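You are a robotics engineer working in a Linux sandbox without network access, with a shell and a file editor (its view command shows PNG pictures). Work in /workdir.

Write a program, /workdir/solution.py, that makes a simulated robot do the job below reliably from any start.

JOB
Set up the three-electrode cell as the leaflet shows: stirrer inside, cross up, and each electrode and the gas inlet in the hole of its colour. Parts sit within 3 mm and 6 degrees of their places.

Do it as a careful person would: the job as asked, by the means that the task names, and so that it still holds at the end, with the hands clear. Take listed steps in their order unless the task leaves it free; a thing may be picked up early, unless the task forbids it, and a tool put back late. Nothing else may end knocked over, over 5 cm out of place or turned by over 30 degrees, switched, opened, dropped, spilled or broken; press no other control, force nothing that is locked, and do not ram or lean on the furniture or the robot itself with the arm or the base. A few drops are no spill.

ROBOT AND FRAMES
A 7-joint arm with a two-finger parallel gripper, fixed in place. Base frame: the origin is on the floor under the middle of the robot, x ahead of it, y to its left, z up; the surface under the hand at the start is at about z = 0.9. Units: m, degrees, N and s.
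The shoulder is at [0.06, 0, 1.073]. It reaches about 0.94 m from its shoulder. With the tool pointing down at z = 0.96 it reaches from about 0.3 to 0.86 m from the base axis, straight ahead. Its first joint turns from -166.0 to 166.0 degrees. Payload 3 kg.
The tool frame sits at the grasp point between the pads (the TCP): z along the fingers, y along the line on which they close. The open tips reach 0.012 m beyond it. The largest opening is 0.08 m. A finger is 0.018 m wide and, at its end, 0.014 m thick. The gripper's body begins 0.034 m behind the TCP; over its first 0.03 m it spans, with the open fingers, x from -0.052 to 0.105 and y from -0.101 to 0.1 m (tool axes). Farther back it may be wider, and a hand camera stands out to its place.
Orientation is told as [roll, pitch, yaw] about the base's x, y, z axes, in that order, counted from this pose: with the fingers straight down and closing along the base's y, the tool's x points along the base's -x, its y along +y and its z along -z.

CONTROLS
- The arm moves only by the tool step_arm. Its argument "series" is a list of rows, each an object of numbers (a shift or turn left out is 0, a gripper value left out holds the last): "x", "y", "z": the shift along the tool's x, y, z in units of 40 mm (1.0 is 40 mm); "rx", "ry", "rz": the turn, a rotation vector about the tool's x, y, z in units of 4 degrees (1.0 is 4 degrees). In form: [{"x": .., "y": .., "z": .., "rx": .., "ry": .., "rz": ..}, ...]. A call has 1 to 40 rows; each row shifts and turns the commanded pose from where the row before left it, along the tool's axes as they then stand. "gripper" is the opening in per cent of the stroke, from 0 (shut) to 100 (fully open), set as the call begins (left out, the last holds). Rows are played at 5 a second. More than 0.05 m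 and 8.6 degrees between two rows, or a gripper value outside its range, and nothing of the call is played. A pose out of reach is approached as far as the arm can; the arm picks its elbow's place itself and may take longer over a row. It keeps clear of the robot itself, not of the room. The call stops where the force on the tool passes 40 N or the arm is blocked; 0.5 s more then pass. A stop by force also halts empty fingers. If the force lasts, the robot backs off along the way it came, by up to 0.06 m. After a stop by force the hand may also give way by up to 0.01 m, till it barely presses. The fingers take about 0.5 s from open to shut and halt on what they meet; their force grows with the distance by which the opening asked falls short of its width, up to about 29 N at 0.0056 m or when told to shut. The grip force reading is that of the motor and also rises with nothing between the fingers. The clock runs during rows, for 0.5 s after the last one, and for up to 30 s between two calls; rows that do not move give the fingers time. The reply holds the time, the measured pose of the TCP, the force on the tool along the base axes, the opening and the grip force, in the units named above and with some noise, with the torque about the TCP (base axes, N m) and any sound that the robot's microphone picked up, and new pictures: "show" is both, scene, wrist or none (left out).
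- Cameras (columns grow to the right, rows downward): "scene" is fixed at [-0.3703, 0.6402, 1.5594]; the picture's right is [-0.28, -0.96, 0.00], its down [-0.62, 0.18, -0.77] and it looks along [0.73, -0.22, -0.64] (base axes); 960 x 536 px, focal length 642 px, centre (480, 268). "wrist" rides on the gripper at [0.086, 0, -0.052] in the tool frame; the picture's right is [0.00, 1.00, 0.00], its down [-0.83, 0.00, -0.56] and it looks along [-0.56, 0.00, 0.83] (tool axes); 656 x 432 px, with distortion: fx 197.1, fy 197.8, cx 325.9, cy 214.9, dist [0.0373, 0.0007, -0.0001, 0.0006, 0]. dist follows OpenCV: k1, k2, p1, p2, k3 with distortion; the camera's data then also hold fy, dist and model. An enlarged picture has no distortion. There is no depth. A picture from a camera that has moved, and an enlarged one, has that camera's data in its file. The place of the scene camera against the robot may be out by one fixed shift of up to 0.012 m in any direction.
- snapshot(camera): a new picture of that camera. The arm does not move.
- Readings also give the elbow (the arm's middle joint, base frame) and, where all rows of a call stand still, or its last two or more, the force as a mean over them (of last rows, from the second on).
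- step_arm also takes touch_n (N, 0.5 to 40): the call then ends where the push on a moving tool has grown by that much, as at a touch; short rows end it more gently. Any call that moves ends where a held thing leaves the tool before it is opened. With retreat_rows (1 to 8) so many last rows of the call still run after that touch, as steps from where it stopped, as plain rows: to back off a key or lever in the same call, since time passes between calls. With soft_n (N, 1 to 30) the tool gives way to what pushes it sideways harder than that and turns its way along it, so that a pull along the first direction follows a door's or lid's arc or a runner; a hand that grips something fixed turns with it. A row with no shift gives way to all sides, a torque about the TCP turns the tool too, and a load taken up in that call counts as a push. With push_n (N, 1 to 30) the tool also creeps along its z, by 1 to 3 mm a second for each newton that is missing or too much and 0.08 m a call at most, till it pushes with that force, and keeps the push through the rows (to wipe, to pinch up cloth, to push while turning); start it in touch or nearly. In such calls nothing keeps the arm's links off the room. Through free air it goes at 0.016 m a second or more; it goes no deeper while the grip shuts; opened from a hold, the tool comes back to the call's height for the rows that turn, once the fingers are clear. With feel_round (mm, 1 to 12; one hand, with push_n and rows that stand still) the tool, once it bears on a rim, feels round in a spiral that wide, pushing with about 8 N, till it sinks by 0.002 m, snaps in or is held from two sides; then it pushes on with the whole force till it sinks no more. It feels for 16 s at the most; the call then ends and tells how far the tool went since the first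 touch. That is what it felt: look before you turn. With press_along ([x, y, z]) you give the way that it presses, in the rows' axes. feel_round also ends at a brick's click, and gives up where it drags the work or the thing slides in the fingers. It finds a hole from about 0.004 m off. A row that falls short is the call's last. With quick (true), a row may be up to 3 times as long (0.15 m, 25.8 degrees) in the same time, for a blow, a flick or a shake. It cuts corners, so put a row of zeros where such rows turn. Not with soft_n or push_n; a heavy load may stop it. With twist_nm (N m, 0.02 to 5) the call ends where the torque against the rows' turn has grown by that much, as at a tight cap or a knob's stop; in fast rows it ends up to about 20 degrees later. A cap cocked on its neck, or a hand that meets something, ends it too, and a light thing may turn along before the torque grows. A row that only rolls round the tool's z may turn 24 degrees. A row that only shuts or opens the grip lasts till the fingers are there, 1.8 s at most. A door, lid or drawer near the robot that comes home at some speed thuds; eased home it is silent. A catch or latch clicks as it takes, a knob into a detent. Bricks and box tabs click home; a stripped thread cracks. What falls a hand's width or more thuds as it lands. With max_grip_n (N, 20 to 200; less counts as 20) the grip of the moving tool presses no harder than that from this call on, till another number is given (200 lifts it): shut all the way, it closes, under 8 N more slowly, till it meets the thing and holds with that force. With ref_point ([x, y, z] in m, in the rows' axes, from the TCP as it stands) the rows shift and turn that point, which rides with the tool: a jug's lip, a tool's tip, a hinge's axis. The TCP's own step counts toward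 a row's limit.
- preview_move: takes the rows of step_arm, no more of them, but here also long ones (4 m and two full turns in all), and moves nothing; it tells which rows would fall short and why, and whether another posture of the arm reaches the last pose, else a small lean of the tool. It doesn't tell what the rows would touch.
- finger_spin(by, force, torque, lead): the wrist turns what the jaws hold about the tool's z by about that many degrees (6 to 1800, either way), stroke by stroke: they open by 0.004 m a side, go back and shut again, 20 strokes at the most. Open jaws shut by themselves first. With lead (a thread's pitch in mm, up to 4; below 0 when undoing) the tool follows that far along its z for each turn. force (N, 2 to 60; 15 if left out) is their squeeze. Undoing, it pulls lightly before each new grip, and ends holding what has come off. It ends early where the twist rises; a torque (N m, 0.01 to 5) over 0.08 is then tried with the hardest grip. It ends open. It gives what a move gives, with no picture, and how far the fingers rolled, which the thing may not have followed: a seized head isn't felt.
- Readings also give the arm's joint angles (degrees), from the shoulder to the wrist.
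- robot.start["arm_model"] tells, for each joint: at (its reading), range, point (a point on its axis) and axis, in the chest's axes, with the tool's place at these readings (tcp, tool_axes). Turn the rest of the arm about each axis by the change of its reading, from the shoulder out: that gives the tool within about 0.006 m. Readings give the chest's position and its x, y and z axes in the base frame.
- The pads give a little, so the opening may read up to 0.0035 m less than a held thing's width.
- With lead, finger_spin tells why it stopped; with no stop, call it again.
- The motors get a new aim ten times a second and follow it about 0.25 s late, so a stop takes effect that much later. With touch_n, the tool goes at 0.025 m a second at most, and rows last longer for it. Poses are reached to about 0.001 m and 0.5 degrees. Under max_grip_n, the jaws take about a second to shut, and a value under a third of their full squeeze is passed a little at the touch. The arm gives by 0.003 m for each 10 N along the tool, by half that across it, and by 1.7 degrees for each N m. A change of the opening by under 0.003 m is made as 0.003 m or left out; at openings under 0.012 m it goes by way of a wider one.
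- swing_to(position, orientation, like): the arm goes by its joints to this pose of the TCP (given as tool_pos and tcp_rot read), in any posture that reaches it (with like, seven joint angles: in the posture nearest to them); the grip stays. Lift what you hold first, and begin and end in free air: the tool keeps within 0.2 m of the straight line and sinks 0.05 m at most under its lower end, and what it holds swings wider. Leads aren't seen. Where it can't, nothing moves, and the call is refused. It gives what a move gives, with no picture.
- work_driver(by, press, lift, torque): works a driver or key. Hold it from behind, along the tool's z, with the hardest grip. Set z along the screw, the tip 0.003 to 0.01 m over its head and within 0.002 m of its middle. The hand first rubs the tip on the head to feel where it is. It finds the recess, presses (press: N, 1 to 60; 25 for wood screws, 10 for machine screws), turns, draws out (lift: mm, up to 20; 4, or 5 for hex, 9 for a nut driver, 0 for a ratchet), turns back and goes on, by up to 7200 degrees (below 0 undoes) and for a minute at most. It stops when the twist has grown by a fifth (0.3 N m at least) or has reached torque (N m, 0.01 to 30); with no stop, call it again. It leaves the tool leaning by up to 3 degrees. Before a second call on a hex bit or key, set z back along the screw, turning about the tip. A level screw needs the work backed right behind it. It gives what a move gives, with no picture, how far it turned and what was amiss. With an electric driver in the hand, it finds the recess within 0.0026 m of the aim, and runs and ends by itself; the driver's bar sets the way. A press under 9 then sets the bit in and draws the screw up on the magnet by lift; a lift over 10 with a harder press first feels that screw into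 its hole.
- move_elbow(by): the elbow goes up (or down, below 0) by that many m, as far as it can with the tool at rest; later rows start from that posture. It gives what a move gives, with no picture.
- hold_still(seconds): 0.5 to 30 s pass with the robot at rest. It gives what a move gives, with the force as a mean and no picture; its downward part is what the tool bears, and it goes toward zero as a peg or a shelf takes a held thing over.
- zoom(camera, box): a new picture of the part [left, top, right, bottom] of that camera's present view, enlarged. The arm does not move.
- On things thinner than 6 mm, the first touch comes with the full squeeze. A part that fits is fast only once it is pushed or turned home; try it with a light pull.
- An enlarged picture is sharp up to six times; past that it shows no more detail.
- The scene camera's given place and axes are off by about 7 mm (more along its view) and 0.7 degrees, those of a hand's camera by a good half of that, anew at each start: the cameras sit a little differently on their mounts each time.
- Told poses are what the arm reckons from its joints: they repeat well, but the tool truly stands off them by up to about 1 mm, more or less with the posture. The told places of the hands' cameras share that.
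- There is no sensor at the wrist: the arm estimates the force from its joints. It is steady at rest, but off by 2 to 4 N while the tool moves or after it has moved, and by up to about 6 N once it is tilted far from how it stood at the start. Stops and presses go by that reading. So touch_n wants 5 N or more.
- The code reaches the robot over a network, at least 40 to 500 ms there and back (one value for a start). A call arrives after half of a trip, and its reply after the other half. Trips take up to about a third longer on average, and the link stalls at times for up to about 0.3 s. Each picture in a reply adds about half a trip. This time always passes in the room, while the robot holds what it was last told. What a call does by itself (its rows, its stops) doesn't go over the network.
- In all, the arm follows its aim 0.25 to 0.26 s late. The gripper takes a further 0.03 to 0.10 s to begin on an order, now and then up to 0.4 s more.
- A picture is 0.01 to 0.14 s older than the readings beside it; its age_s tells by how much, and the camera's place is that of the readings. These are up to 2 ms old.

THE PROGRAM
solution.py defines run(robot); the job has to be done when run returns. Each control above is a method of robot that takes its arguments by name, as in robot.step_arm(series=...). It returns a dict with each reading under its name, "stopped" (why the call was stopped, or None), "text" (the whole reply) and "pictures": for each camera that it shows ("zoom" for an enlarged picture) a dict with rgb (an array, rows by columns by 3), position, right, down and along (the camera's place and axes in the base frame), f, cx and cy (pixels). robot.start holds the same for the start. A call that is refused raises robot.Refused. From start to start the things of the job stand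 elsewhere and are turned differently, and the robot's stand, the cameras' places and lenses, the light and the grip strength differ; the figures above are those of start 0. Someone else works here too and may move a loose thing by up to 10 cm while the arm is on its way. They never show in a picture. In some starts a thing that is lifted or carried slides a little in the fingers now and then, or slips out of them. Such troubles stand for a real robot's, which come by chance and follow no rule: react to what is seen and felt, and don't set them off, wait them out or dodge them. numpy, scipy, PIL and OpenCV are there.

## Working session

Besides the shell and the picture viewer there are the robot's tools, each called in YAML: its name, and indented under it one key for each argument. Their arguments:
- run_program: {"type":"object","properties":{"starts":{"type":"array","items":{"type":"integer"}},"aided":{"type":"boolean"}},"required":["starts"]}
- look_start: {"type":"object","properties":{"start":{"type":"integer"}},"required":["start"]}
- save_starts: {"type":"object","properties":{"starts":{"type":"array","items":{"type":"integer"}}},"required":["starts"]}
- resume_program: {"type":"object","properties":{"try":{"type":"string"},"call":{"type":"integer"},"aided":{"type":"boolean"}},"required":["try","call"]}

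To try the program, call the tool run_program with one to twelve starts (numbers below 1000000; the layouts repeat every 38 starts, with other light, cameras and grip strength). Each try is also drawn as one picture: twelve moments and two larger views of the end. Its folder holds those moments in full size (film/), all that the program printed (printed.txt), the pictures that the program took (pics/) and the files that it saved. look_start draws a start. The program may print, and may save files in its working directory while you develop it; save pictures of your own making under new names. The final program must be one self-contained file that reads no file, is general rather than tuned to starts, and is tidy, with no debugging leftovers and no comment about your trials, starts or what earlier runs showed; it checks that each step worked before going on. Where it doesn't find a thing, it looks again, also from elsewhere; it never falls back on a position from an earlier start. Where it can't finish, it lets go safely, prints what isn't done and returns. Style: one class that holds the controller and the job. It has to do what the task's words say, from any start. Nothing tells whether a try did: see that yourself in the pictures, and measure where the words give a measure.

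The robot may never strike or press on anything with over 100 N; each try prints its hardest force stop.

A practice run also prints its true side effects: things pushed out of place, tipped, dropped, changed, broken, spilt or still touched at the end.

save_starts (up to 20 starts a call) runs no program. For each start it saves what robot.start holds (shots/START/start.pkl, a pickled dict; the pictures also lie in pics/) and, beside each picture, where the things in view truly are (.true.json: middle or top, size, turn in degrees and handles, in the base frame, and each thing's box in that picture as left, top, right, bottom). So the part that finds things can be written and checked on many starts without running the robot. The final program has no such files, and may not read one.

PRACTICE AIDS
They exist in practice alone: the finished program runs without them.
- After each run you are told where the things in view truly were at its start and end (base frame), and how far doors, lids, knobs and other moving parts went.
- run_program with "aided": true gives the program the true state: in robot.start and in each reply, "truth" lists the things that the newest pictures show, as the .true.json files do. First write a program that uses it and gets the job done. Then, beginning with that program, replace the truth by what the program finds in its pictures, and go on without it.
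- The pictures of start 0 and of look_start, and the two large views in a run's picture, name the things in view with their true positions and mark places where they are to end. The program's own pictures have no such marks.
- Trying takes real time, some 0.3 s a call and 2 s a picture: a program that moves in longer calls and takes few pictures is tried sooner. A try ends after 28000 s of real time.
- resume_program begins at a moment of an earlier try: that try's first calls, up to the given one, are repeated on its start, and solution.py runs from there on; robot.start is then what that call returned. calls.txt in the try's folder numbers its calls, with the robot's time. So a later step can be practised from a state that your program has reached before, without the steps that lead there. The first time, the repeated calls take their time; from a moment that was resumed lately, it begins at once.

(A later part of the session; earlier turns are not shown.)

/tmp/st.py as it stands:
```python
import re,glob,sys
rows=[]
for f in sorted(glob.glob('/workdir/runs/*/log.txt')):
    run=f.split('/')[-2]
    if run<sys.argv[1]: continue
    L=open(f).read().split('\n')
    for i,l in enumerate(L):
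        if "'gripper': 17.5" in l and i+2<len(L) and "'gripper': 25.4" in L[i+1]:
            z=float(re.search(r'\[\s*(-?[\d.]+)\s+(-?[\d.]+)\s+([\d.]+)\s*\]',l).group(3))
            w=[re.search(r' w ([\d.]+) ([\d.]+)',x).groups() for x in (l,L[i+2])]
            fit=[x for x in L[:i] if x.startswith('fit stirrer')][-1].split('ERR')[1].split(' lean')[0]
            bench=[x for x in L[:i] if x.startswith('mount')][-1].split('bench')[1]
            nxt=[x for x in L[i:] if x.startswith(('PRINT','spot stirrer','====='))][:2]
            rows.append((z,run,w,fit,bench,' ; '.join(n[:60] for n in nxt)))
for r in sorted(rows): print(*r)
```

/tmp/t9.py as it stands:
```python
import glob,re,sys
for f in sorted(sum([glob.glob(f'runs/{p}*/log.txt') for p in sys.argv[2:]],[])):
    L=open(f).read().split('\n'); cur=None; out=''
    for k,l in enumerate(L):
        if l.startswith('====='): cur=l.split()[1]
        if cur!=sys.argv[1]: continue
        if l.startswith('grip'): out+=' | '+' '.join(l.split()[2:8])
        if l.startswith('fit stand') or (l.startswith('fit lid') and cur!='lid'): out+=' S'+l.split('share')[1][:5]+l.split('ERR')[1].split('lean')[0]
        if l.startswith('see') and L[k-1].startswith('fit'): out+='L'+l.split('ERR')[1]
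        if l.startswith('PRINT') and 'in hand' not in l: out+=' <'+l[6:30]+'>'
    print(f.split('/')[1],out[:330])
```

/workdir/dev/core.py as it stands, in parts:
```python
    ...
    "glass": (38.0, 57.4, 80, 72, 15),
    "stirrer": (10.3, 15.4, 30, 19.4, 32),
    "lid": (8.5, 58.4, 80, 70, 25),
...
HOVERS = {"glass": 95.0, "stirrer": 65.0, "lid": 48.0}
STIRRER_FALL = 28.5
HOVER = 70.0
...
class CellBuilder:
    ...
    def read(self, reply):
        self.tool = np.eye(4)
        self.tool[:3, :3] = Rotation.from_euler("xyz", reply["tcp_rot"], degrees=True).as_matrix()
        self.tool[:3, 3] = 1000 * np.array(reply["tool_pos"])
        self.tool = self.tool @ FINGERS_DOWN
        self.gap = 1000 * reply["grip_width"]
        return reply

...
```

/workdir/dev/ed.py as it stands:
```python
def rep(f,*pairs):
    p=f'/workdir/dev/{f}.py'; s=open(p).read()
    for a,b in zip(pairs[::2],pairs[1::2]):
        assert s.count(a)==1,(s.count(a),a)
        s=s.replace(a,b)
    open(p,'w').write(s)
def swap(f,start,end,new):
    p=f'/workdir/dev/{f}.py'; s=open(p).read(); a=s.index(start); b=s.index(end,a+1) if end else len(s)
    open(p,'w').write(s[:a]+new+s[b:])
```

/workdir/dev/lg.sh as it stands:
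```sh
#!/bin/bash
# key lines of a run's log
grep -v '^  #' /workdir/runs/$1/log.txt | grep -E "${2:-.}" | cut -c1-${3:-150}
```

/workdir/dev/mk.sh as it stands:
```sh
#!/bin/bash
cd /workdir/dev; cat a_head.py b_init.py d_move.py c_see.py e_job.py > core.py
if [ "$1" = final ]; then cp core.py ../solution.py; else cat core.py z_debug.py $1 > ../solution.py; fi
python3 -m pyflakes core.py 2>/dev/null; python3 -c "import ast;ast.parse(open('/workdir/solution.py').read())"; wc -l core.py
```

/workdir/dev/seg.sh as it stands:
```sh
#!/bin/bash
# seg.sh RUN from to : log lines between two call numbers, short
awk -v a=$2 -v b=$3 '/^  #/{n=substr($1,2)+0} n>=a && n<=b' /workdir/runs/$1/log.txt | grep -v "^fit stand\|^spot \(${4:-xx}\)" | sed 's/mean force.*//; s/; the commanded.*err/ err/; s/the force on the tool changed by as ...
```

```bash
cd /workdir; python3 /tmp/t9.py lid 031 | cut -c1-420; dev/lg.sh 031_start38 | grep -A12 "===== lid" | tail -16;  dev/lg.sh 031_start43 | grep -A32 "===== lid" | tail -26
```

```text
031_start38  | r 726 roll 1 slant 0 S 0.80 0.2 0.2 0.6 a0.4 L -0.7 0.2 1.5 a-0.6 lean 0.4/0 <feel lid> <feel lid> <not in lid> S 0.83 0.5 -0.1 0.6 a0.4 L -1.1 -0.2 10.8 a0.5 lean 0.2/15 S 0.59 0.4 -0.1 0.6 a0.3 L 0.2 -0.0 1.1 a0.3 lean 0.2/0
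031_start40  | r 816 roll 184 slant 10 <Trouble: the lid slipped> | r 780 roll 52 slant 0 S 0.87 0.6 -0.3 0.1 a0.6 L -0.0 -0.3 0.4 a0.2 lean 0.1/0
031_start41  | r 575 roll 13 slant 0 S 0.76 1.0 -0.2 0.3 a0.4 L -0.3 -0.9 6.2 a-0.4 lean 0.3/3
031_start43  | r 805 roll -42 slant 10 S 0.86 -0.1 0.3 0.6 a0.2 L -0.7 -1.0 1.8 a0.2 lean 0.3/0 <feel lid> <feel lid> <not in lid> S 0.86 0.0 0.4 0.6 a0.1 L -2.0 -0.3 18.3 a-1.6 lean 0.2/27 S 0.53 0.0 0.2 0.6 a0.2 L -0.4 0.8 1.4 a-0.2 lean 0.2/0
031_start44  | r 452 roll -30 slant 0 S 0.74 -0.1 0.1 -0.1 a0.0 L -0.3 0.3 0.9 a0.7 lean 0.4/1
031_start45  | r 767 roll 13 slant 0 S 0.80 -0.5 0.5 0.9 a-0.3 L -0.7 -0.0 0.8 a-0.1 lean 0.3/0
031_start46  | r 620 roll 95 slant 0 S 0.73 -0.2 0.4 0.7 a0.0 L -0.5 0.3 0.9 a0.3 lean 0.3/0
031_start47  | r 685 roll -16 slant 0 S 0.71 -0.4 0.5 0.5 a0.3 L -0.2 -0.5 1.0 a0.1 lean 0.2/0
031_start48  | r 825 roll -11 slant 10 S 0.93 -0.0 -0.1 0.1 a-0.4 L 1.2 0.8 0.8 a-0.3 lean 0.3/0
031_start49 
031_start51  | r 753 roll 18 slant 0 S 0.65 0.0 0.1 0.3 a0.5 L 0.3 -0.0 1.4 a0.1 lean 0.2/0
031_start53  | r 622 roll -12 slant 0 S 0.76 0.3 0.2 0.3 a0.1 L 0.5 0.2 0.7 a0.2 lean 0.2/0
===== lid
spot stand [110, 111, 112, 113] 4 ERR 0.3 0.0 0.6 a0.5 lean 0.0/0
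spot lid [110, 111, 112, 113] 6 ERR 0.7 1.1 -0.9 a-0.1 lean 0.2/0
spot yellow [110, 111, 112, 113] 5 ERR -0.8 0.4 0.6 lean 0.0/0
spot blue [110, 111, 112, 113] 6 ERR -0.7 -0.0 0.6 lean 0.0/0
spot red [110, 111, 112, 113] 5 ERR -0.4 0.1 0.6 lean 0.0/0
spot green [110, 111, 112, 113] 5 ERR -0.3 -0.3 0.6 lean 0.0/0
spot lid [116] 2 ERR -0.5 -1.1 0.8 a-0.2 lean 0.0/0
grip lid r 726 roll 1 slant 0 80 True room 23.6
spot lid [118] 2 ERR -0.4 -0.8 0.8 a-0.2 lean 0.1/0
fit lid [116, 118] share 1.00 moved [-0.  -0.1 -0.1] ERR -0.5 -1.0 0.9 a-0.2 lean 0.1/0
see lid 125 [ 0.2 -0.1  0.2] [-0.1 -0.1 -0.1] prior ERR -0.4 -1.1 0.9 a-0.2 lean 0.1/0
fit stand [128] share 0.80 moved [-0.1  0.2  0. ] ERR 0.2 0.2 0.6 a0.4 lean 0.0/0
spot lid [159] 2 ERR -0.6 0.1 1.3 a-0.4 lean 0.2/0
grip lid r 805 roll -42 slant 10 80 True room 32.5
spot lid [161] 2 ERR -0.5 0.2 0.8 a-0.4 lean 0.3/0
fit lid [159, 161] share 1.00 moved [0.  0.1 0.1] ERR -0.5 0.3 1.0 a-0.4 lean 0.3/0
see lid 168 [-0.3  0.8 -0.1] [ 0.1 -0.   0.2] prior ERR -0.8 -0.0 1.0 a-0.4 lean 0.3/0
fit stand [171] share 0.86 moved [-1.2  0.1  0. ] ERR -0.1 0.3 0.6 a0.2 lean 0.0/0
see lid 172 [ 0.1  0.8 -0. ] [-0.  0. -0.] prior ERR -0.7 -1.0 1.8 a0.2 lean 0.3/0
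PRINT feel lid
PRINT feel lid
PRINT not in lid
fit stand [184] share 0.86 moved [0.1 0.2 0. ] ERR 0.0 0.4 0.6 a0.1 lean 0.0/0
see lid 185 [-2.6 -0.  -0.6] [  0.3 -26.9   1.4] prior ERR -2.0 -0.3 18.3 a-1.6 lean 0.2/27
PRINT in hand lid [-3.3  0.7 20.5] change [-7.1 -0.1 -0.8] [  0.3 -26.9   1.4]
fit stand [187] share 0.53 moved [ 0.  -0.2  0. ] ERR 0.0 0.2 0.6 a0.2 lean 0.0/0
see lid 188 [-0.1  0.   0.1] [-0.  -0.2 -0. ] prior ERR -0.4 0.8 1.4 a-0.2 lean 0.2/0
fit lid [197] share 1.00 moved [0.5 0.5 0. ] ERR -0.3 0.8 0.6 a0.1 lean 0.0/0
===== yellow
spot stand [201, 202, 203, 204] 4 ERR 0.8 0.3 0.6 a0.1 lean 0.0/0
spot yellow [201, 202, 203, 204] 5 ERR 1.5 0.2 0.6 lean 0.0/0
spot blue [201, 202, 203, 204] 5 ERR 0.6 1.0 0.6 lean 0.0/0
spot red [201, 202, 203, 204] 5 ERR 1.2 0.2 0.6 lean 0.0/0
spot green [201, 202, 203, 204] 5 ERR 1.4 0.1 0.6 lean 0.0/0
spot yellow [207] 2 ERR 0.0 0.4 0.6 lean 0.0/0
grip yellow r 776 roll 63 slant 0 30 True room 16.4
spot yellow [209] 2 ERR -0.6 -0.1 0.6 lean 0.0/0
fit yellow [207, 209] share 0.82 moved [0.  0.3 0.2] ERR -0.4 -0.5 1.9 lean 0.2/0
```

```bash
cd /workdir; dev/seg.sh 031_start38 126 160 | cut -c1-330; echo; dev/seg.sh 031_start43 172 200 | cut -c1-330
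```

```text
 #126 t220 4 [285.7 690.3 951.5] [0.2, 0.0, 72.8] F [0.0, -0.7, -1.5] w 0.0583 26.0 err [-0.2 0.1 -0.4]
 #127 t225 18 [ 254. 529.7 1053.5] [-0.1, -0.4, 20.4] F [-0.7, -0.7, 0.2] w 0.0583 25.8 err [-0. -0.8 0.9]
see lid 129 [-0. -0.1 0. ] [-0. 0. -0.] prior ERR -0.7 0.2 1.5 a-0.6 lean 0.4/0
 #130 t227 2 [ 253.8 529.2 1045.2] [0.1, 0.1, 20.4] F [-0.9, -0.3, 0.3] w 0.0583 26.3 err [-0.4 -0.1 -0.4]
 #131 t228 3 {touch_n: 7.0} [ 253.8 529.2 1037.4] [0.1, 0.0, 20.4] F [-0.8, -0.5, -0.9] w 0.0583 26.2 err [-0.4 -0.1 -0.2]
 #132 t230 3 {touch_n: 7.0} [ 254.2 529.3 1031.9] [0.1, 0.1, 20.4] F [-0.5, -1.0, -0.5] w 0.0583 25.6 err [-0. -0. 0.3]
 #133 t232 7 {touch_n: 7.0} [ 254.5 529.1 1024.1] [0.2, -0.1, 20.5] F [-3.0, -3.1, 2.6] w 0.0583 26.3 err [0.2 0.3 0.5]
 #134 t234 9 {touch_n: 7.0} [ 254. 529. 1010.2] [0.3, -0.1, 20.3] F [-0.8, -2.7, 2.2] w 0.0583 26.1 stopped in row 7: TOUCH err [-0.2 0.1 8.1]
PRINT feel lid
 #135 t239 3 {push_n: 9.0, feel_round: 2.5, press_along: [0.001745328365898309, -0.005235955856592642, 0.9999847691815927]} [ 254.1 528.7 1010.1] [0.4, -0.3, 20.5] F [-2.
 #136 t240 4 {touch_n: 7.0} [ 254.1 528.8 1010.2] [0.5, -0.3, 20.4] F [-2.3, -0.9, 1.9] w 0.0583 26.2 stopped in row 3: TOUCH err [ 0.1 -0.2 8.1]
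PRINT feel lid
 #137 t246 3 {push_n: 9.0, feel_round: 2.5, press_along: [0.005235963831419579, -0.008726415877184503, 0.9999482158335472]} [ 255. 527.9 1010.3] [0.7, -0.5, 22.0] F [-2.3
 #138 t247 4 {touch_n: 7.0} [ 254.9 528. 1010.3] [0.7, -0.6, 22.0] F [-2.4, -0.6, 1.5] w 0.0583 26.4 stopped in row 3: TOUCH err [ 0. -0.2 8.2]
 #139 t250 7 [ 255.3 527.6 1051. ] [0.7, -0.5, 22.0] F [-0.5, -0.4, -0.8] w 0.0583 25.7 err [ 0.2 0.5 -0.6]
PRINT not in lid
 #140 t251 2 [ 254.5 529.5 1052.8] [0.2, -0.3, 20.5] F [0.0, -1.1, -1.0] w 0.0583 25.7 err [ 0.4 -0.1 0.2]
see lid 142 [-1.4 0. -0.4] [ -0.2 -15. 0.3] prior ERR -1.1 -0.2 10.8 a0.5 lean 0.2/15
PRINT in hand lid [-3.8 -0.1 20.3] change [-3.8 0. -0.7]
 #143 t253 4 [ 255.4 529.3 1052.7] [0.0, 15.0, 20.6] F [-0.4, -0.5, -0.2] w 0.0583 25.5 err [-0.6 0. 0.4]
see lid 145 [-0.1 -0. 0. ] [-0. -0.1 -0. ] prior ERR 0.2 -0.0 1.1 a0.3 lean 0.2/0
 #146 t255 2 [ 255.6 529.2 1044.8] [0.0, 15.0, 20.6] F [-0.7, -1.8, 0.2] w 0.0583 26.6 err [-0.2 0.2 -0.4]
 #147 t256 3 {touch_n: 7.0} [ 256.1 529.8 1037.4] [0.0, 15.0, 20.6] F [-1.1, -2.3, 0.3] w 0.0583 26.5 err [ 0.2 -0.2 0.3]
 #148 t258 3 {touch_n: 7.0} [ 256. 529.9 1030.7] [0.0, 15.0, 20.6] F [-0.8, -2.0, 0.0] w 0.0583 26.5 err [ 0.4 -0.3 -0.4]
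 #149 t260 7 {touch_n: 7.0} [ 255.9 529.5 1023.5] [0.0, 15.0, 20.6] F [-1.2, -2.5, 0.0] w 0.0583 26.1 err [-0.1 0. 0.3]
 #150 t262 9 {touch_n: 7.0} [ 256.3 529.2 1004.7] [0.0, 15.0, 20.6] F [-1.9, -1.0, 1.8] w 0.0583 26.0 stopped in row 9: TOUCH err [-0.5 0.4 3. ]
 #151 t264 4 {gripper: 87.375} [ 256.3 529.2 1004.7] [0.0, 15.0, 20.6] F [-1.8, -1.2, 1.5] w 0.0704 0.1 
 #152 t266 7 [ 271. 534.8 1062.6] [0.0, 15.0, 20.6] F [-3.0, -0.6, 1.5] w 0.0704 0.0 err [ 0.2 -0.1 -0. ]
 #153 t269 11 [ 254.4 529.4 1098.6] [-0.1, -0.1, 69.9] F [-0.2, -0.7, 0.0] w 0.0704 0.0 err [-0. -0.4 -0.2]
fit lid [154] share 1.00 moved [ 0.4 -0. 0. ] ERR 0.1 0.1 0.6 a0.4 lean 0.0/0
 #155 t271 4 {gripper: 98.0} [ 254.4 529.4 1098.6] [-0.1, -0.1, 69.8] F [0.0, -0.6, 0.0] w 0.0785 0.1 
 #156 t273 7 [ 254.5 528.6 1168.7] [-0.1, -0.1, 69.8] F [-0.5, -0.2, 1.1] w 0.0785 0.1 err [-0.6 0.5 0.1]
===== yellow
 #157 t275 4 [ 254.8 528. 1275.6] [0.1, 3.0, 69.9] F [-0.4, 0.5, 0.9] w 0.0785 0.0 err [0.1 0.4 0.4]
spot stand [158, 159, 160, 161] 4 ERR 0.4 0.2 0.6 a0.6 lean 0.0/0
spot yellow [158, 159, 160, 161] 5 ERR -1.1 0.6 0.6 lean 0.0/0
spot blue [158, 159, 160, 161] 6 ERR -1.0 0.2 0.6 lean 0.0/0
spot red [158, 159, 160, 161] 5 ERR -0.7 0.4 0.6 lean 0.0/0
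spot green [158, 159, 160, 161] 5 ERR -0.7 -0.1 0.6 lean 0.0/0

 #173 t328 2 [ 427.4 487.8 1047. ] [-0.1, -10.2, 61.2] F [0.2, -0.4, -2.4] w 0.0583 36.3 err [-0.2 -0.3 0.7]
 #174 t329 4 {touch_n: 7.0} [ 428.1 487.3 1037.4] [-0.1, -10.1, 61.2] F [0.6, 2.7, 0.4] w 0.0583 35.8 err [-0.5 0.6 -0.9]
 #175 t331 3 {touch_n: 7.0} [ 427.5 488.1 1033. ] [-0.1, -10.2, 61.2] F [0.1, 1.0, -0.3] w 0.0583 35.7 err [ 0.1 -0.3 0.6]
 #176 t333 7 {touch_n: 7.0} [ 427.1 487.7 1025.3] [-0.3, -10.3, 61.2] F [-1.1, -1.0, 3.1] w 0.0583 36.6 err [-0.3 -0.4 1. ]
 #177 t335 9 {touch_n: 7.0} [ 427.2 488.6 1011.2] [-0.1, -10.1, 61.2] F [-0.7, 0.2, 0.7] w 0.0583 36.2 stopped in row 7: TOUCH err [ 1.8 -0.7 8.1]
PRINT feel lid
 #178 t352 3 {push_n: 9.0, feel_round: 2.5, press_along: [0.1753667260919871, 0.0017182813263264818, 0.9845016804907252]} [ 427.1 488. 1010.9] [0.0, -10.4, 61.3] F [-1.6,
 #179 t354 4 {touch_n: 7.0} [ 427.1 487.8 1011.1] [-0.1, -10.5, 60.1] F [-0.3, 1.3, 2.5] w 0.0583 35.9 stopped in row 3: TOUCH err [1.3 0.1 8.1]
PRINT feel lid
 #180 t361 3 {push_n: 9.0, feel_round: 2.5, press_along: [0.18223552549214744, 0.0017161026810800922, 0.9832534099814702]} [ 423.9 487.6 1012.4] [-1.0, -10.5, 62.9] F [0.
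 #181 t362 5 {touch_n: 7.0} [ 424.3 488.1 1012. ] [-1.2, -10.5, 62.9] F [2.5, -0.7, 1.7] w 0.0583 36.1 stopped in row 3: TOUCH err [2.3 0.3 8.9]
 #182 t364 7 [ 423.4 487.8 1052. ] [-1.1, -10.4, 62.9] F [-0.2, -0.1, -0.7] w 0.0583 36.5 err [-0.7 -0.7 -0.2]
PRINT not in lid
 #183 t366 2 [ 428. 487.8 1053. ] [0.3, -10.1, 61.3] F [-1.0, 0.1, -0.9] w 0.0583 36.0 err [-0.1 0.2 -0.3]
see lid 185 [-2.6 -0. -0.6] [ 0.3 -26.9 1.4] prior ERR -2.0 -0.3 18.3 a-1.6 lean 0.2/27
PRINT in hand lid [-3.3 0.7 20.5] change [-7.1 -0.1 -0.8]
 #186 t369 6 [ 428.7 489.9 1052. ] [0.3, 16.8, 62.3] F [0.9, -0.3, -0.3] w 0.0583 36.0 err [-0.8 -0.2 -0.5]
see lid 188 [-0.1 0. 0.1] [-0. -0.2 -0. ] prior ERR -0.4 0.8 1.4 a-0.2 lean 0.2/0
 #189 t371 2 [ 429.4 491.6 1045.7] [0.4, 16.8, 62.8] F [0.9, -0.6, -0.5] w 0.0583 36.0 err [ 0.9 -0.5 0.7]
 #190 t372 4 {touch_n: 7.0} [ 430.1 489.9 1037.3] [0.4, 16.8, 62.8] F [-0.4, -1.7, -1.1] w 0.0583 36.1 err [-0.1 0.9 0. ]
 #191 t374 3 {touch_n: 7.0} [ 428.9 490.4 1030.7] [0.4, 16.8, 62.8] F [-1.4, 0.6, -1.1] w 0.0583 35.9 err [-0.1 -0.4 -0.6]
 #192 t376 6 {touch_n: 7.0} [ 429.1 490. 1023.5] [0.4, 16.8, 62.8] F [-1.2, 0.7, -0.7] w 0.0583 36.5 err [-0.5 -0. 0.1]
 #193 t379 9 {touch_n: 7.0} [ 429.3 490.6 1005.3] [0.4, 16.8, 62.8] F [-1.8, -0.4, 1.4] w 0.0583 36.0 stopped in row 9: TOUCH err [-0.9 -0.1 3.4]
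 #194 t380 4 {gripper: 87.375} [ 429.3 490.6 1005.3] [0.4, 16.9, 62.8] F [-1.6, -0.4, 1.0] w 0.0703 0.0 
 #195 t382 6 [ 437.4 505.5 1062.4] [0.4, 16.8, 62.8] F [-1.5, 0.0, 0.6] w 0.0703 0.1 err [-0.4 -0. -0.4]
 #196 t384 5 [ 429.8 487.8 1093. ] [0.1, 0.2, 52.9] F [-0.9, -0.8, 1.5] w 0.0703 0.1 err [0.4 0.5 0.2]
fit lid [197] share 1.00 moved [0.5 0.5 0. ] ERR -0.3 0.8 0.6 a0.1 lean 0.0/0
 #198 t386 4 {gripper: 97.87499999999999} [ 429.8 487.9 1093. ] [0.1, 0.2, 53.0] F [-0.9, -0.8, 1.6] w 0.0783 0.1 
 #199 t389 7 [ 429.2 487.9 1163.2] [0.1, 0.2, 53.0] F [-0.9, -0.1, -1.2] w 0.0783 0.0 err [-0.6 -0.6 0.2]
===== yellow
 #200 t390 4 [ 399.8 449. 1269.2] [-0.1, 3.0, 53.1] F [0.6, 0.1, 0.5] w 0.0783 0.0 err [ 0.5 -0.2 0. ]
spot stand [201, 202, 203, 204] 4 ERR 0.8 0.3 0.6 a0.1 lean 0.0/0
spot yellow [201, 202, 203, 204] 5 ERR 1.5 0.2 0.6 lean 0.0/0
spot blue [201, 202, 203, 204] 5 ERR 0.6 1.0 0.6 lean 0.0/0
spot red [201, 202, 203, 204] 5 ERR 1.2 0.2 0.6 lean 0.0/0
spot green [201, 202, 203, 204] 5 ERR 1.4 0.1 0.6 lean 0.0/0
```

```bash
cd /workdir; python3 - <<'E'
exec(open('dev/ed.py').read())
rep('b_init','"stirrer": (10.3, 15.4','"stirrer": (8.8, 15.4','STIRRER_FALL = 28.5','STIRRER_FALL = 30.0')
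E
dev/mk.sh
```

```text
1312 core.py
```

run_program:
  starts: [49,39,42,50,52,54,55,56,57,79,81,82]
  aided: true

```text
start 49: the program ran to its end; ended at 462 s after 287 calls; force stops 0; side effects: none; picture: runs/032_start49/film.png
truly, at the start (base frame, m): cell stand middle [0.409, 0.535, 0.957], turned -49.0 degrees; glass cell middle [0.47, 0.379, 0.93], turned 122.0 degrees; stirrer disc middle [0.335, 0.657, 0.907], turned -94.0 degrees; cell lid middle [0.154, 0.653, 0.909], turned -32.0 degrees; reference electrode middle [0.533, 0.466, 0.953], turned -46.0 degrees; working electrode middle [0.561, 0.437, 0.953], turned -46.0 degrees; gas inlet middle [0.588, 0.408, 0.954], turned -46.0 degrees; counter electrode middle [0.616, 0.379, 0.953], turned -46.0 degrees
truly, at the end (base frame, m): cell stand middle [0.319, 0.527, 0.957], turned -51.0 degrees; glass cell middle [0.314, 0.523, 0.96], turned 162.0 degrees; stirrer disc middle [0.313, 0.523, 0.94], turned -142.0 degrees; cell lid middle [0.325, 0.532, 0.992], turned -52.0 degrees; reference electrode middle [0.315, 0.54, 0.995], turned -8.0 degrees; working electrode middle [0.297, 0.526, 0.995], turned 77.0 degrees; gas inlet middle [0.33, 0.522, 0.996], turned -64.0 degrees; counter electrode middle [0.311, 0.507, 0.995], turned -43.0 degrees
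MOVED cell stand t16-18 cur None [-33.  -3.   0.] 0.0 0
MOVED cell stand t18-18 cur None [-33.  -3.   1.] -1.0 0
MOVED cell stand t18-22 cur None [-24.  -2.  -1.] -1.0 0
Trouble: the views of the stand do not agree.
Trouble: the glass slipped out of the fingers.
not in blue
The cell is set up.
cpu 130 t 462 calls 287

start 39: the program ran to its end; ended at 692 s after 370 calls; force stops 0; side effects: none; picture: runs/032_start39/film.png
truly, at the start (base frame, m): cell stand middle [0.423, 0.515, 0.957], turned -38.0 degrees; glass cell middle [0.357, 0.637, 0.93], turned -57.0 degrees; stirrer disc middle [0.45, 0.825, 0.907], turned 22.0 degrees; cell lid middle [0.27, 0.582, 0.909], turned -116.0 degrees; reference electrode middle [0.497, 0.421, 0.953], turned -33.0 degrees; working electrode middle [0.531, 0.399, 0.953], turned -33.0 degrees; gas inlet middle [0.564, 0.377, 0.954], turned -33.0 degrees; counter electrode middle [0.598, 0.356, 0.953], turned -33.0 degrees; electrode holder middle [0.547, 0.388, 0.93], turned -33.0 degrees
truly, at the end (base frame, m): cell stand middle [0.423, 0.515, 0.957], turned -38.0 degrees; glass cell middle [0.418, 0.51, 0.96], turned 49.0 degrees; stirrer disc middle [0.418, 0.51, 0.94], turned -129.0 degrees; cell lid middle [0.427, 0.522, 0.992], turned -39.0 degrees; reference electrode middle [0.416, 0.527, 0.995], turned 7.0 degrees; working electrode middle [0.4, 0.509, 0.995], turned -77.0 degrees; gas inlet middle [0.434, 0.512, 0.996], turned 38.0 degrees; counter electrode middle [0.419, 0.493, 0.995], turned -27.0 degrees; electrode holder middle [0.547, 0.388, 0.93], turned -33.0 degrees; electrode cell leaflet middle [0.645, 0.632, 1.033], turned -36.0 degrees
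draw stirrer [-69.8 -39.9] -0.0 slant 50
relay stirrer
Trouble: the fingers did not close on the stirrer as they should.
Trouble: the fingers met something before they were round the lid.
not in blue
The cell is set up.
cpu 71 t 692 calls 370

start 42: the program ran to its end; ended at 502 s after 305 calls; force stops 0; side effects: none; picture: runs/032_start42/film.png
truly, at the start (base frame, m): cell stand middle [0.256, 0.539, 0.957], turned 19.0 degrees; glass cell middle [0.298, 0.701, 0.93], turned 3.0 degrees; stirrer disc middle [0.21, 0.672, 0.907], turned -133.0 degrees; cell lid middle [0.043, 0.825, 0.909], turned 45.0 degrees; reference electrode middle [0.487, 0.449, 0.953], turned -25.0 degrees; working electrode middle [0.523, 0.433, 0.953], turned -25.0 degrees; gas inlet middle [0.56, 0.416, 0.954], turned -25.0 degrees; counter electrode middle [0.596, 0.399, 0.953], turned -25.0 degrees; electrode holder middle [0.542, 0.424, 0.93], turned -25.0 degrees
truly, at the end (base frame, m): cell stand middle [0.256, 0.539, 0.957], turned 19.0 degrees; glass cell middle [0.258, 0.532, 0.96], turned -153.0 degrees; stirrer disc middle [0.258, 0.532, 0.94], turned -162.0 degrees; cell lid middle [0.253, 0.547, 0.992], turned 18.0 degrees; reference electrode middle [0.242, 0.54, 0.995], turned -6.0 degrees; working electrode middle [0.25, 0.518, 0.995], turned -11.0 degrees; gas inlet middle [0.264, 0.547, 0.996], turned 53.0 degrees; counter electrode middle [0.272, 0.525, 0.995], turned 37.0 degrees; electrode cell leaflet middle [0.501, 0.713, 1.033], turned -45.0 degrees; lid rest middle [0.172, 0.766, 0.903], turned -45.0 degrees
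feel lid
not in lid
feel lid
not in lid
relay lid
The cell is set up.
cpu 43 t 502 calls 305

start 50: the program ran to its end; ended at 404 s after 261 calls; force stops 0; side effects: none; picture: runs/032_start50/film.png
truly, at the start (base frame, m): cell stand middle [0.426, 0.556, 0.957], turned 108.0 degrees; glass cell middle [0.507, 0.424, 0.93], turned -53.0 degrees; stirrer disc middle [0.244, 0.657, 0.907], turned 173.0 degrees; cell lid middle [0.386, 0.853, 0.915], turned 94.0 degrees; reference electrode middle [0.641, 0.475, 0.953], turned -55.0 degrees; working electrode middle [0.665, 0.442, 0.953], turned -55.0 degrees; gas inlet middle [0.688, 0.41, 0.954], turned -55.0 degrees; counter electrode middle [0.711, 0.377, 0.953], turned -55.0 degrees; electrode holder middle [0.676, 0.426, 0.93], turned -55.0 degrees
truly, at the end (base frame, m): cell stand middle [0.426, 0.556, 0.957], turned 108.0 degrees; glass cell middle [0.433, 0.559, 0.96], turned -55.0 degrees; stirrer disc middle [0.433, 0.559, 0.94], turned 108.0 degrees; cell lid middle [0.419, 0.555, 0.992], turned 109.0 degrees; reference electrode middle [0.425, 0.544, 0.995], turned -36.0 degrees; working electrode middle [0.448, 0.552, 0.995], turned 49.0 degrees; gas inlet middle [0.417, 0.567, 0.996], turned -67.0 degrees; counter electrode middle [0.44, 0.575, 0.995], turned -72.0 degrees
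draw lid [-69.  -39.7] 0.0 slant 45
The cell is set up.
cpu 47 t 404 calls 261

start 52: the program ran to its end; ended at 395 s after 273 calls; force stops 0; side effects: none; picture: runs/032_start52/film.png
truly, at the start (base frame, m): cell stand middle [0.269, 0.663, 0.957], turned 140.0 degrees; glass cell middle [0.448, 0.664, 0.93], turned 98.0 degrees; stirrer disc middle [0.33, 0.801, 0.907], turned 125.0 degrees; cell lid middle [0.108, 0.722, 0.909], turned -109.0 degrees; reference electrode middle [0.35, 0.527, 0.953], turned -17.0 degrees; working electrode middle [0.388, 0.515, 0.953], turned -17.0 degrees; gas inlet middle [0.426, 0.503, 0.954], turned -17.0 degrees; counter electrode middle [0.464, 0.491, 0.953], turned -17.0 degrees
truly, at the end (base frame, m): cell stand middle [0.269, 0.663, 0.957], turned 140.0 degrees; glass cell middle [0.273, 0.668, 0.96], turned 114.0 degrees; stirrer disc middle [0.273, 0.669, 0.94], turned 50.0 degrees; cell lid middle [0.264, 0.657, 0.992], turned 140.0 degrees; reference electrode middle [0.274, 0.651, 0.995], turned 113.0 degrees; working electrode middle [0.29, 0.669, 0.995], turned -79.0 degrees; gas inlet middle [0.256, 0.666, 0.996], turned 68.0 degrees; counter electrode middle [0.272, 0.685, 0.995], turned -22.0 degrees; electrode holder middle [0.407, 0.509, 0.93], turned -17.0 degrees
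relay stirrer
The cell is set up.
cpu 41 t 395 calls 273

start 54: the program ran to its end; ended at 348 s after 241 calls; force stops 0; side effects: none; picture: runs/032_start54/film.png
truly, at the start (base frame, m): cell stand middle [0.443, 0.44, 0.957], turned 109.0 degrees; glass cell middle [0.339, 0.551, 0.93], turned 11.0 degrees; stirrer disc middle [0.226, 0.526, 0.907], turned -34.0 degrees; cell lid middle [0.268, 0.743, 0.909], turned -104.0 degrees; reference electrode middle [0.527, 0.284, 0.953], turned -33.0 degrees; working electrode middle [0.561, 0.263, 0.953], turned -33.0 degrees; gas inlet middle [0.594, 0.241, 0.954], turned -33.0 degrees; counter electrode middle [0.628, 0.22, 0.953], turned -33.0 degrees; electrode holder middle [0.578, 0.252, 0.93], turned -33.0 degrees
truly, at the end (base frame, m): cell stand middle [0.443, 0.44, 0.957], turned 109.0 degrees; glass cell middle [0.45, 0.442, 0.96], turned -6.0 degrees; stirrer disc middle [0.449, 0.442, 0.94], turned -71.0 degrees; cell lid middle [0.436, 0.437, 0.992], turned 108.0 degrees; reference electrode middle [0.442, 0.427, 0.995], turned 76.0 degrees; working electrode middle [0.465, 0.434, 0.995], turned 81.0 degrees; gas inlet middle [0.435, 0.45, 0.996], turned 36.0 degrees; counter electrode middle [0.458, 0.457, 0.995], turned -34.0 degrees; electrode cell leaflet middle [0.587, 0.582, 1.033], turned -46.0 degrees; electrode holder middle [0.578, 0.252, 0.93], turned -33.0 degrees
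The cell is set up.
cpu 41 t 348 calls 241

start 55: the program ran to its end; ended at 364 s after 239 calls; force stops 0; side effects: none; picture: runs/032_start55/film.png
truly, at the start (base frame, m): cell stand middle [0.397, 0.519, 0.957], turned 23.0 degrees; glass cell middle [0.296, 0.686, 0.93], turned -42.0 degrees; stirrer disc middle [0.139, 0.569, 0.907], turned -48.0 degrees; cell lid middle [0.229, 0.61, 0.909], turned -25.0 degrees; reference electrode middle [0.445, 0.377, 0.953], turned -45.0 degrees; working electrode middle [0.474, 0.348, 0.953], turned -45.0 degrees; gas inlet middle [0.502, 0.32, 0.954], turned -45.0 degrees; counter electrode middle [0.53, 0.292, 0.953], turned -45.0 degrees; electrode holder middle [0.488, 0.334, 0.93], turned -45.0 degrees
truly, at the end (base frame, m): cell stand middle [0.397, 0.519, 0.957], turned 23.0 degrees; glass cell middle [0.4, 0.512, 0.96], turned -43.0 degrees; stirrer disc middle [0.402, 0.512, 0.94], turned -156.0 degrees; cell lid middle [0.395, 0.526, 0.992], turned 24.0 degrees; reference electrode middle [0.385, 0.518, 0.995], turned -126.0 degrees; working electrode middle [0.395, 0.496, 0.995], turned -27.0 degrees; gas inlet middle [0.407, 0.528, 0.996], turned -57.0 degrees; counter electrode middle [0.416, 0.506, 0.995], turned 34.0 degrees; electrode holder middle [0.487, 0.334, 0.93], turned -45.0 degrees; electrode cell leaflet middle [0.586, 0.655, 1.033], turned -39.0 degrees
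The cell is set up.
cpu 39 t 364 calls 239

start 56: the program ran to its end; ended at 412 s after 244 calls; force stops 0; side effects: none; picture: runs/032_start56/film.png
truly, at the start (base frame, m): cell stand middle [0.275, 0.441, 0.957], turned 149.0 degrees; glass cell middle [0.34, 0.616, 0.93], turned 121.0 degrees; stirrer disc middle [0.084, 0.754, 0.907], turned 110.0 degrees; cell lid middle [0.13, 0.489, 0.909], turned -30.0 degrees; reference electrode middle [0.45, 0.507, 0.953], turned -60.0 degrees; working electrode middle [0.47, 0.473, 0.953], turned -60.0 degrees; gas inlet middle [0.49, 0.438, 0.954], turned -60.0 degrees; counter electrode middle [0.509, 0.403, 0.953], turned -60.0 degrees; electrode holder middle [0.48, 0.455, 0.93], turned -60.0 degrees; electrode cell leaflet middle [0.564, 0.614, 1.033], turned -44.0 degrees
truly, at the end (base frame, m): cell stand middle [0.275, 0.441, 0.957], turned 149.0 degrees; glass cell middle [0.279, 0.448, 0.96], turned 135.0 degrees; stirrer disc middle [0.279, 0.447, 0.94], turned 149.0 degrees; cell lid middle [0.271, 0.435, 0.992], turned 149.0 degrees; reference electrode middle [0.282, 0.431, 0.995], turned -161.0 degrees; working electrode middle [0.295, 0.451, 0.995], turned -107.0 degrees; gas inlet middle [0.262, 0.443, 0.996], turned -66.0 degrees; counter electrode middle [0.274, 0.464, 0.995], turned -41.0 degrees; electrode holder middle [0.48, 0.455, 0.93], turned -60.0 degrees; electrode cell leaflet middle [0.564, 0.614, 1.033], turned -44.0 degrees; lid rest middle [0.172, 0.695, 0.903], turned -45.0 degrees
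The cell is set up.
cpu 42 t 412 calls 244

start 57: the program ran to its end; ended at 418 s after 249 calls; force stops 0; side effects: none; picture: runs/032_start57/film.png
truly, at the start (base frame, m): cell stand middle [0.427, 0.494, 0.957], turned 40.0 degrees; glass cell middle [0.303, 0.616, 0.93], turned -60.0 degrees; stirrer disc middle [0.315, 0.407, 0.907], turned 91.0 degrees; cell lid middle [0.207, 0.529, 0.909], turned 97.0 degrees; reference electrode middle [0.477, 0.345, 0.953], turned -44.0 degrees; working electrode middle [0.506, 0.317, 0.953], turned -44.0 degrees; gas inlet middle [0.535, 0.289, 0.954], turned -44.0 degrees; counter electrode middle [0.563, 0.261, 0.953], turned -44.0 degrees; electrode holder middle [0.52, 0.303, 0.93], turned -44.0 degrees
truly, at the end (base frame, m): cell stand middle [0.427, 0.494, 0.957], turned 40.0 degrees; glass cell middle [0.431, 0.489, 0.96], turned -160.0 degrees; stirrer disc middle [0.432, 0.488, 0.94], turned 39.0 degrees; cell lid middle [0.422, 0.5, 0.992], turned 39.0 degrees; reference electrode middle [0.414, 0.49, 0.995], turned 1.0 degrees; working electrode middle [0.429, 0.472, 0.995], turned -9.0 degrees; gas inlet middle [0.433, 0.505, 0.996], turned 71.0 degrees; counter electrode middle [0.448, 0.487, 0.995], turned 55.0 degrees; electrode holder middle [0.52, 0.303, 0.93], turned -44.0 degrees; electrode cell leaflet middle [0.632, 0.619, 1.033], turned -48.0 degrees
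The cell is set up.
cpu 41 t 417 calls 249

start 79: the program ran to its end; ended at 367 s after 241 calls; force stops 0; side effects: none; picture: runs/032_start79/film.png
truly, at the start (base frame, m): cell stand middle [0.441, 0.483, 0.957], turned 136.0 degrees; glass cell middle [0.385, 0.692, 0.93], turned 33.0 degrees; stirrer disc middle [0.315, 0.626, 0.907], turned 122.0 degrees; cell lid middle [0.281, 0.516, 0.909], turned 165.0 degrees; reference electrode middle [0.535, 0.4, 0.953], turned -65.0 degrees; working electrode middle [0.551, 0.364, 0.953], turned -65.0 degrees; gas inlet middle [0.568, 0.328, 0.954], turned -65.0 degrees; counter electrode middle [0.585, 0.291, 0.953], turned -65.0 degrees; electrode holder middle [0.56, 0.346, 0.93], turned -65.0 degrees
truly, at the end (base frame, m): cell stand middle [0.441, 0.483, 0.957], turned 136.0 degrees; glass cell middle [0.446, 0.489, 0.96], turned 34.0 degrees; stirrer disc middle [0.446, 0.489, 0.94], turned 137.0 degrees; cell lid middle [0.436, 0.478, 0.992], turned 137.0 degrees; reference electrode middle [0.446, 0.471, 0.995], turned -179.0 degrees; working electrode middle [0.463, 0.489, 0.995], turned -115.0 degrees; gas inlet middle [0.429, 0.488, 0.996], turned -73.0 degrees; counter electrode middle [0.446, 0.505, 0.995], turned -53.0 degrees; electrode holder middle [0.56, 0.346, 0.93], turned -65.0 degrees; electrode cell leaflet middle [0.607, 0.678, 1.033], turned -45.0 degrees
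The cell is set up.
cpu 39 t 367 calls 241

start 81: the program ran to its end; ended at 432 s after 271 calls; force stops 0; side effects: none; picture: runs/032_start81/film.png
truly, at the start (base frame, m): cell stand middle [0.434, 0.49, 0.957], turned -74.0 degrees; glass cell middle [0.33, 0.586, 0.93], turned -145.0 degrees; stirrer disc middle [0.399, 0.646, 0.907], turned 121.0 degrees; cell lid middle [0.466, 0.697, 0.909], turned -116.0 degrees; reference electrode middle [0.625, 0.523, 0.953], turned -46.0 degrees; working electrode middle [0.652, 0.495, 0.953], turned -46.0 degrees; gas inlet middle [0.68, 0.466, 0.954], turned -46.0 degrees; counter electrode middle [0.708, 0.437, 0.953], turned -46.0 degrees
truly, at the end (base frame, m): cell stand middle [0.434, 0.49, 0.957], turned -74.0 degrees; glass cell middle [0.428, 0.488, 0.96], turned -64.0 degrees; stirrer disc middle [0.428, 0.489, 0.94], turned 105.0 degrees; cell lid middle [0.442, 0.492, 0.992], turned -73.0 degrees; reference electrode middle [0.436, 0.503, 0.995], turned -49.0 degrees; working electrode middle [0.413, 0.495, 0.995], turned 55.0 degrees; gas inlet middle [0.443, 0.48, 0.996], turned -74.0 degrees; counter electrode middle [0.42, 0.473, 0.995], turned 105.0 degrees; electrode holder middle [0.666, 0.48, 0.93], turned -46.0 degrees
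Trouble: the stirrer is not where it was.
Trouble: the fingers did not close on the stirrer as they should.
The cell is set up.
cpu 46 t 432 calls 271

start 82: the program ran to its end; ended at 505 s after 277 calls; force stops 0; side effects: none; picture: runs/032_start82/film.png
truly, at the start (base frame, m): cell stand middle [0.292, 0.529, 0.957], turned 172.0 degrees; glass cell middle [0.133, 0.733, 0.93], turned -14.0 degrees; stirrer disc middle [-0.014, 0.718, 0.907], turned 162.0 degrees; cell lid middle [0.147, 0.44, 0.909], turned 92.0 degrees; reference electrode middle [0.45, 0.483, 0.953], turned 16.0 degrees; working electrode middle [0.488, 0.494, 0.953], turned 16.0 degrees; gas inlet middle [0.527, 0.505, 0.954], turned 16.0 degrees; counter electrode middle [0.565, 0.517, 0.953], turned 16.0 degrees; lid rest middle [0.03, 0.613, 0.903], turned 0.0 degrees
truly, at the end (base frame, m): cell stand middle [0.211, 0.554, 0.957], turned 172.0 degrees; glass cell middle [0.212, 0.561, 0.96], turned -172.0 degrees; stirrer disc middle [0.212, 0.561, 0.94], turned 171.0 degrees; cell lid middle [0.209, 0.546, 0.992], turned 172.0 degrees; reference electrode middle [0.222, 0.547, 0.995], turned 138.0 degrees; working electrode middle [0.225, 0.571, 0.995], turned -6.0 degrees; gas inlet middle [0.198, 0.551, 0.996], turned 63.0 degrees; counter electrode middle [0.201, 0.575, 0.995], turned 48.0 degrees; electrode cell leaflet middle [0.399, 0.754, 1.033], turned 2.0 degrees; lid rest middle [0.03, 0.613, 0.903], turned 0.0 degrees
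MOVED cell stand t19-21 cur None [-65.  20.   0.] 0.0 0
MOVED cell stand t21-21 cur None [-16.   5.   0.] 0.0 0
Trouble: the views of the stand do not agree.
not in blue
not in red
The cell is set up.
cpu 47 t 504 calls 277
```

```bash
cd /workdir; python3 /tmp/st.py 032 | cut -c1-190; python3 /tmp/t9.py lid 032 | cut -c1-400; dev/lg.sh 032_start39 | grep -B7 -A1 -E "did not close|met some"; dev/lg.sh 032_start81 | grep -B7 -A1 -E "did not close|not where"
```

```text
919.9 032_start39 [('0.0207', '18.4'), ('0.0204', '22.8')]  0.6 -0.2 -0.3 a-0.2  900.75 PRINT Trouble: the fingers did not close on the stirrer as t ; ===== stirrer
920.7 032_start55 [('0.0155', '18.6'), ('0.0154', '20.0')]  -0.6 -1.6 -0.4 a-0.3  899.25 spot stirrer [77] 2 ERR -0.5 -1.0 -0.8 a-0.3 lean 0.0/0 ; ===== lid
920.9 032_start42 [('0.0155', '18.8'), ('0.0152', '18.2')]  -1.1 -0.8 0.2 a0.4  900.03 spot stirrer [80] 2 ERR -0.6 0.5 0.0 a0.5 lean 0.0/0 ; ===== lid
921.6 032_start82 [('0.0152', '18.2'), ('0.0152', '19.2')]  0.9 -0.6 0.9 a0.0  900.64 spot stirrer [95] 2 ERR 0.5 -0.7 0.6 a-0.5 lean 0.0/0 ; ===== lid
921.8 032_start39 [('0.0153', '19.8'), ('0.0153', '18.9')]  -0.3 0.3 0.7 a-0.2  900.75 spot stirrer [148] 2 ERR -0.3 -0.1 0.8 a0.5 lean 0.0/0 ; ===== lid
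921.8 032_start56 [('0.0154', '18.6'), ('0.0154', '19.1')]  -0.6 -0.2 0.5 a0.7  900.62 spot stirrer [77] 2 ERR -0.2 0.1 0.6 a-0.3 lean 0.0/0 ; ===== lid
921.9 032_start54 [('0.0154', '18.7'), ('0.0154', '19.3')]  0.9 0.2 1.0 a0.1  901.35 spot stirrer [77] 2 ERR 0.3 -0.7 1.3 a-0.3 lean 0.0/0 ; ===== lid
922.0 032_start50 [('0.0154', '20.1'), ('0.0154', '19.7')]  1.3 -0.9 1.0 a0.0  900.18 spot stirrer [79] 2 ERR 0.5 -0.6 0.2 a-0.4 lean 0.0/0 ; ===== lid
922.0 032_start79 [('0.0154', '18.5'), ('0.0154', '18.0')]  -0.1 -0.4 0.8 a0.2  900.45 spot stirrer [77] 2 ERR 0.1 0.4 0.5 a-0.6 lean 0.0/0 ; ===== lid
922.1 032_start52 [('0.0155', '17.8'), ('0.0155', '17.5')]  0.7 -0.6 1.5 a-0.2  900.6 spot stirrer [103] 2 ERR 0.2 -0.3 0.6 a-0.4 lean 0.0/0 ; ===== lid
922.1 032_start57 [('0.0155', '17.0'), ('0.0155', '16.6')]  -0.2 0.1 1.1 a0.3  900.57 spot stirrer [79] 2 ERR 0.1 0.1 0.6 a-0.0 lean 0.0/0 ; ===== lid
922.2 032_start49 [('0.0154', '17.3'), ('0.0154', '18.5')]  0.0 0.5 1.1 a0.4  900.83 spot stirrer [98] 2 ERR 0.5 0.0 0.8 a0.0 lean 0.0/0 ; ===== lid
923.1 032_start81 [('0.0154', '18.5'), ('0.0205', '22.4')]  -0.7 0.7 2.0 a0.1  901.58 PRINT Trouble: the fingers did not close on the stirrer as t ; ===== stirrer
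923.1 032_start81 [('0.0154', '19.0'), ('0.0154', '19.5')]  -0.1 -0.1 2.0 a0.2  901.58 spot stirrer [109] 2 ERR -0.7 0.2 1.6 a0.0 lean 0.0/0 ; ===== lid
032_start39  | r 621 roll 38 slant 0 <Trouble: the fingers met> | r 617 roll 26 slant 0 S 0.79 -0.5 1.3 0.8 a-0.0 L 0.1 -0.2 1.5 a0.1 lean 0.1/0
032_start42  | r 814 roll 9 slant 10 S 0.91 -1.0 -0.0 0.0 a0.2 L -0.8 -1.0 0.5 a0.3 lean 0.1/0 <feel lid> <feel lid> <not in lid> S 0.92 -0.8 0.3 0.0 a0.2 L 0.3 -2.3 17.3 a3.1 lean 0.1/26 S 0.64 -1.1 -0.1 0.0 a0.1 L -0.7 -0.6 0.9 a0.1 lean 0.3/0 <feel lid> <feel lid> <not in lid> S 0.58 -1.1 0.1 0.0 a0.1 L -0.5 -2.3 16.7 a2.4 lean 0.1/26 <r
032_start49  | r 646 roll 11 slant 0 S 0.78 0.4 0.4 0.8 a-0.0 L -0.4 -0.5 1.8 a0.3 lean 0.2/0
032_start50  | r 884 roll 134 slant 45 <draw lid [-69.  -39.7] 0> | r 869 roll 140 slant 30 S 0.48 0.8 -0.4 0.2 a-0.0 L 1.1 -0.6 0.9 a-0.2 lean 0.1/0
032_start52  | r 728 roll 28 slant 0 S 0.74 -0.3 -0.1 0.6 a-0.0 L -0.8 -0.2 6.2 a1.1 lean 0.3/4 S 0.75 -0.2 -0.1 0.6 a0.1 L 0.6 0.4 1.3 a-0.4 lean 0.2/0
032_start54  | r 772 roll 45 slant 0 S 0.70 -0.2 -0.0 1.3 a0.2 L -0.3 -0.2 2.4 a0.5 lean 0.2/0
032_start55  | r 617 roll 10 slant 0 S 0.73 -0.3 -1.2 -0.8 a0.2 L 1.1 -1.5 1.0 a-0.6 lean 0.4/1
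032_start56  | r 480 roll -12 slant 0 S 0.72 0.1 -0.2 0.6 a-0.7 L 0.1 0.1 4.3 a0.1 lean 0.3/4 S 0.83 0.4 -0.0 0.6 a-0.5 L 0.6 0.2 0.8 a-0.4 lean 0.1/0
032_start57  | r 554 roll -21 slant 0 S 0.63 -0.3 -0.0 0.6 a0.0 L -0.3 -0.1 8.1 a-2.2 lean 0.0/5 S 0.50 -0.4 -0.1 0.6 a0.1 L -0.1 -0.3 0.8 a-0.9 lean 0.1/0
032_start79  | r 575 roll 12 slant 0 S 0.69 0.4 0.5 0.5 a0.4 L -0.2 -0.4 1.4 a-0.4 lean 0.3/0
032_start81  | r 805 roll -42 slant 10 S 0.83 -0.1 -0.2 1.6 a0.3 L -0.7 0.5 2.5 a0.1 lean 0.2/1
032_start82  | r 451 roll -30 slant 0 S 0.73 0.3 -0.5 0.6 a-0.6 L 1.0 -0.8 1.7 a-0.5 lean 0.1/0
spot blue [100, 101, 102, 103] 6 ERR 0.4 0.0 0.8 lean 0.0/0
spot red [100, 101, 102, 103] 6 ERR -0.4 -0.7 0.8 lean 0.0/0
spot green [100, 101, 102, 103] 6 ERR -0.3 0.0 0.8 lean 0.0/0
spot stirrer [106] 3 ERR -0.1 -0.7 0.8 a-0.0 lean 0.3/0
grip stirrer r 519 roll 7 slant 0 30 True room 27.0
spot stirrer [108] 3 ERR 0.5 -0.7 0.8 a-0.2 lean 0.3/0
fit stirrer [106, 108] share 0.85 moved [-0.  -0.  -0.2] ERR 0.6 -0.2 -0.3 a-0.2 lean 0.3/0
PRINT Trouble: the fingers did not close on the stirrer as they should.
===== stirrer
--
spot blue [152, 153, 154, 155] 6 ERR -0.0 0.0 0.8 lean 0.0/0
spot red [152, 153, 154, 155] 6 ERR -0.5 -0.5 0.8 lean 0.0/0
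spot green [152, 153, 154, 155] 6 ERR -0.6 0.1 0.8 lean 0.0/0
spot lid [158] 2 ERR 0.3 0.1 1.0 a0.2 lean 0.2/0
grip lid r 621 roll 38 slant 0 80 True room 35.5
spot lid [160] 2 ERR 0.4 -0.5 1.6 a0.2 lean 0.2/0
fit lid [158, 160] share 1.00 moved [-0.   0.1  0. ] ERR 0.2 -0.1 1.1 a0.2 lean 0.2/0
PRINT Trouble: the fingers met something before they were round the lid.
===== lid
spot yellow [49, 50, 51, 52] 5 ERR 0.9 0.2 1.6 lean 0.0/0
spot blue [49, 50, 51, 52] 5 ERR 0.1 1.1 1.6 lean 0.0/0
spot red [49, 50, 51, 52] 5 ERR 0.6 0.3 1.6 lean 0.0/0
spot green [49, 50, 51, 52] 5 ERR 0.9 0.2 1.6 lean 0.0/0
spot stirrer [55] 2 ERR 0.3 0.5 1.6 a-0.3 lean 0.0/0
grip stirrer r 730 roll 13 slant 0 30 True room 33.6
spot stirrer [57] 1 ERR None
PRINT Trouble: the stirrer is not where it was.
===== stirrer
--
spot blue [61, 62, 63, 64] 5 ERR 0.1 0.6 1.6 lean 0.0/0
spot red [61, 62, 63, 64] 5 ERR 0.3 -0.3 1.6 lean 0.0/0
spot green [61, 62, 63, 64] 5 ERR 0.9 -0.4 1.6 lean 0.0/0
spot stirrer [67] 3 ERR -0.4 0.9 1.6 a0.2 lean 0.0/0
grip stirrer r 749 roll 10 slant 0 30 True room 37.0
spot stirrer [69] 3 ERR -0.6 1.0 1.6 a-0.0 lean 0.0/0
fit stirrer [67, 69] share 0.89 moved [ 0.  0. -0.] ERR -0.7 0.7 2.0 a0.1 lean 0.1/0
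PRINT Trouble: the fingers did not close on the stirrer as they should.
===== stirrer
```

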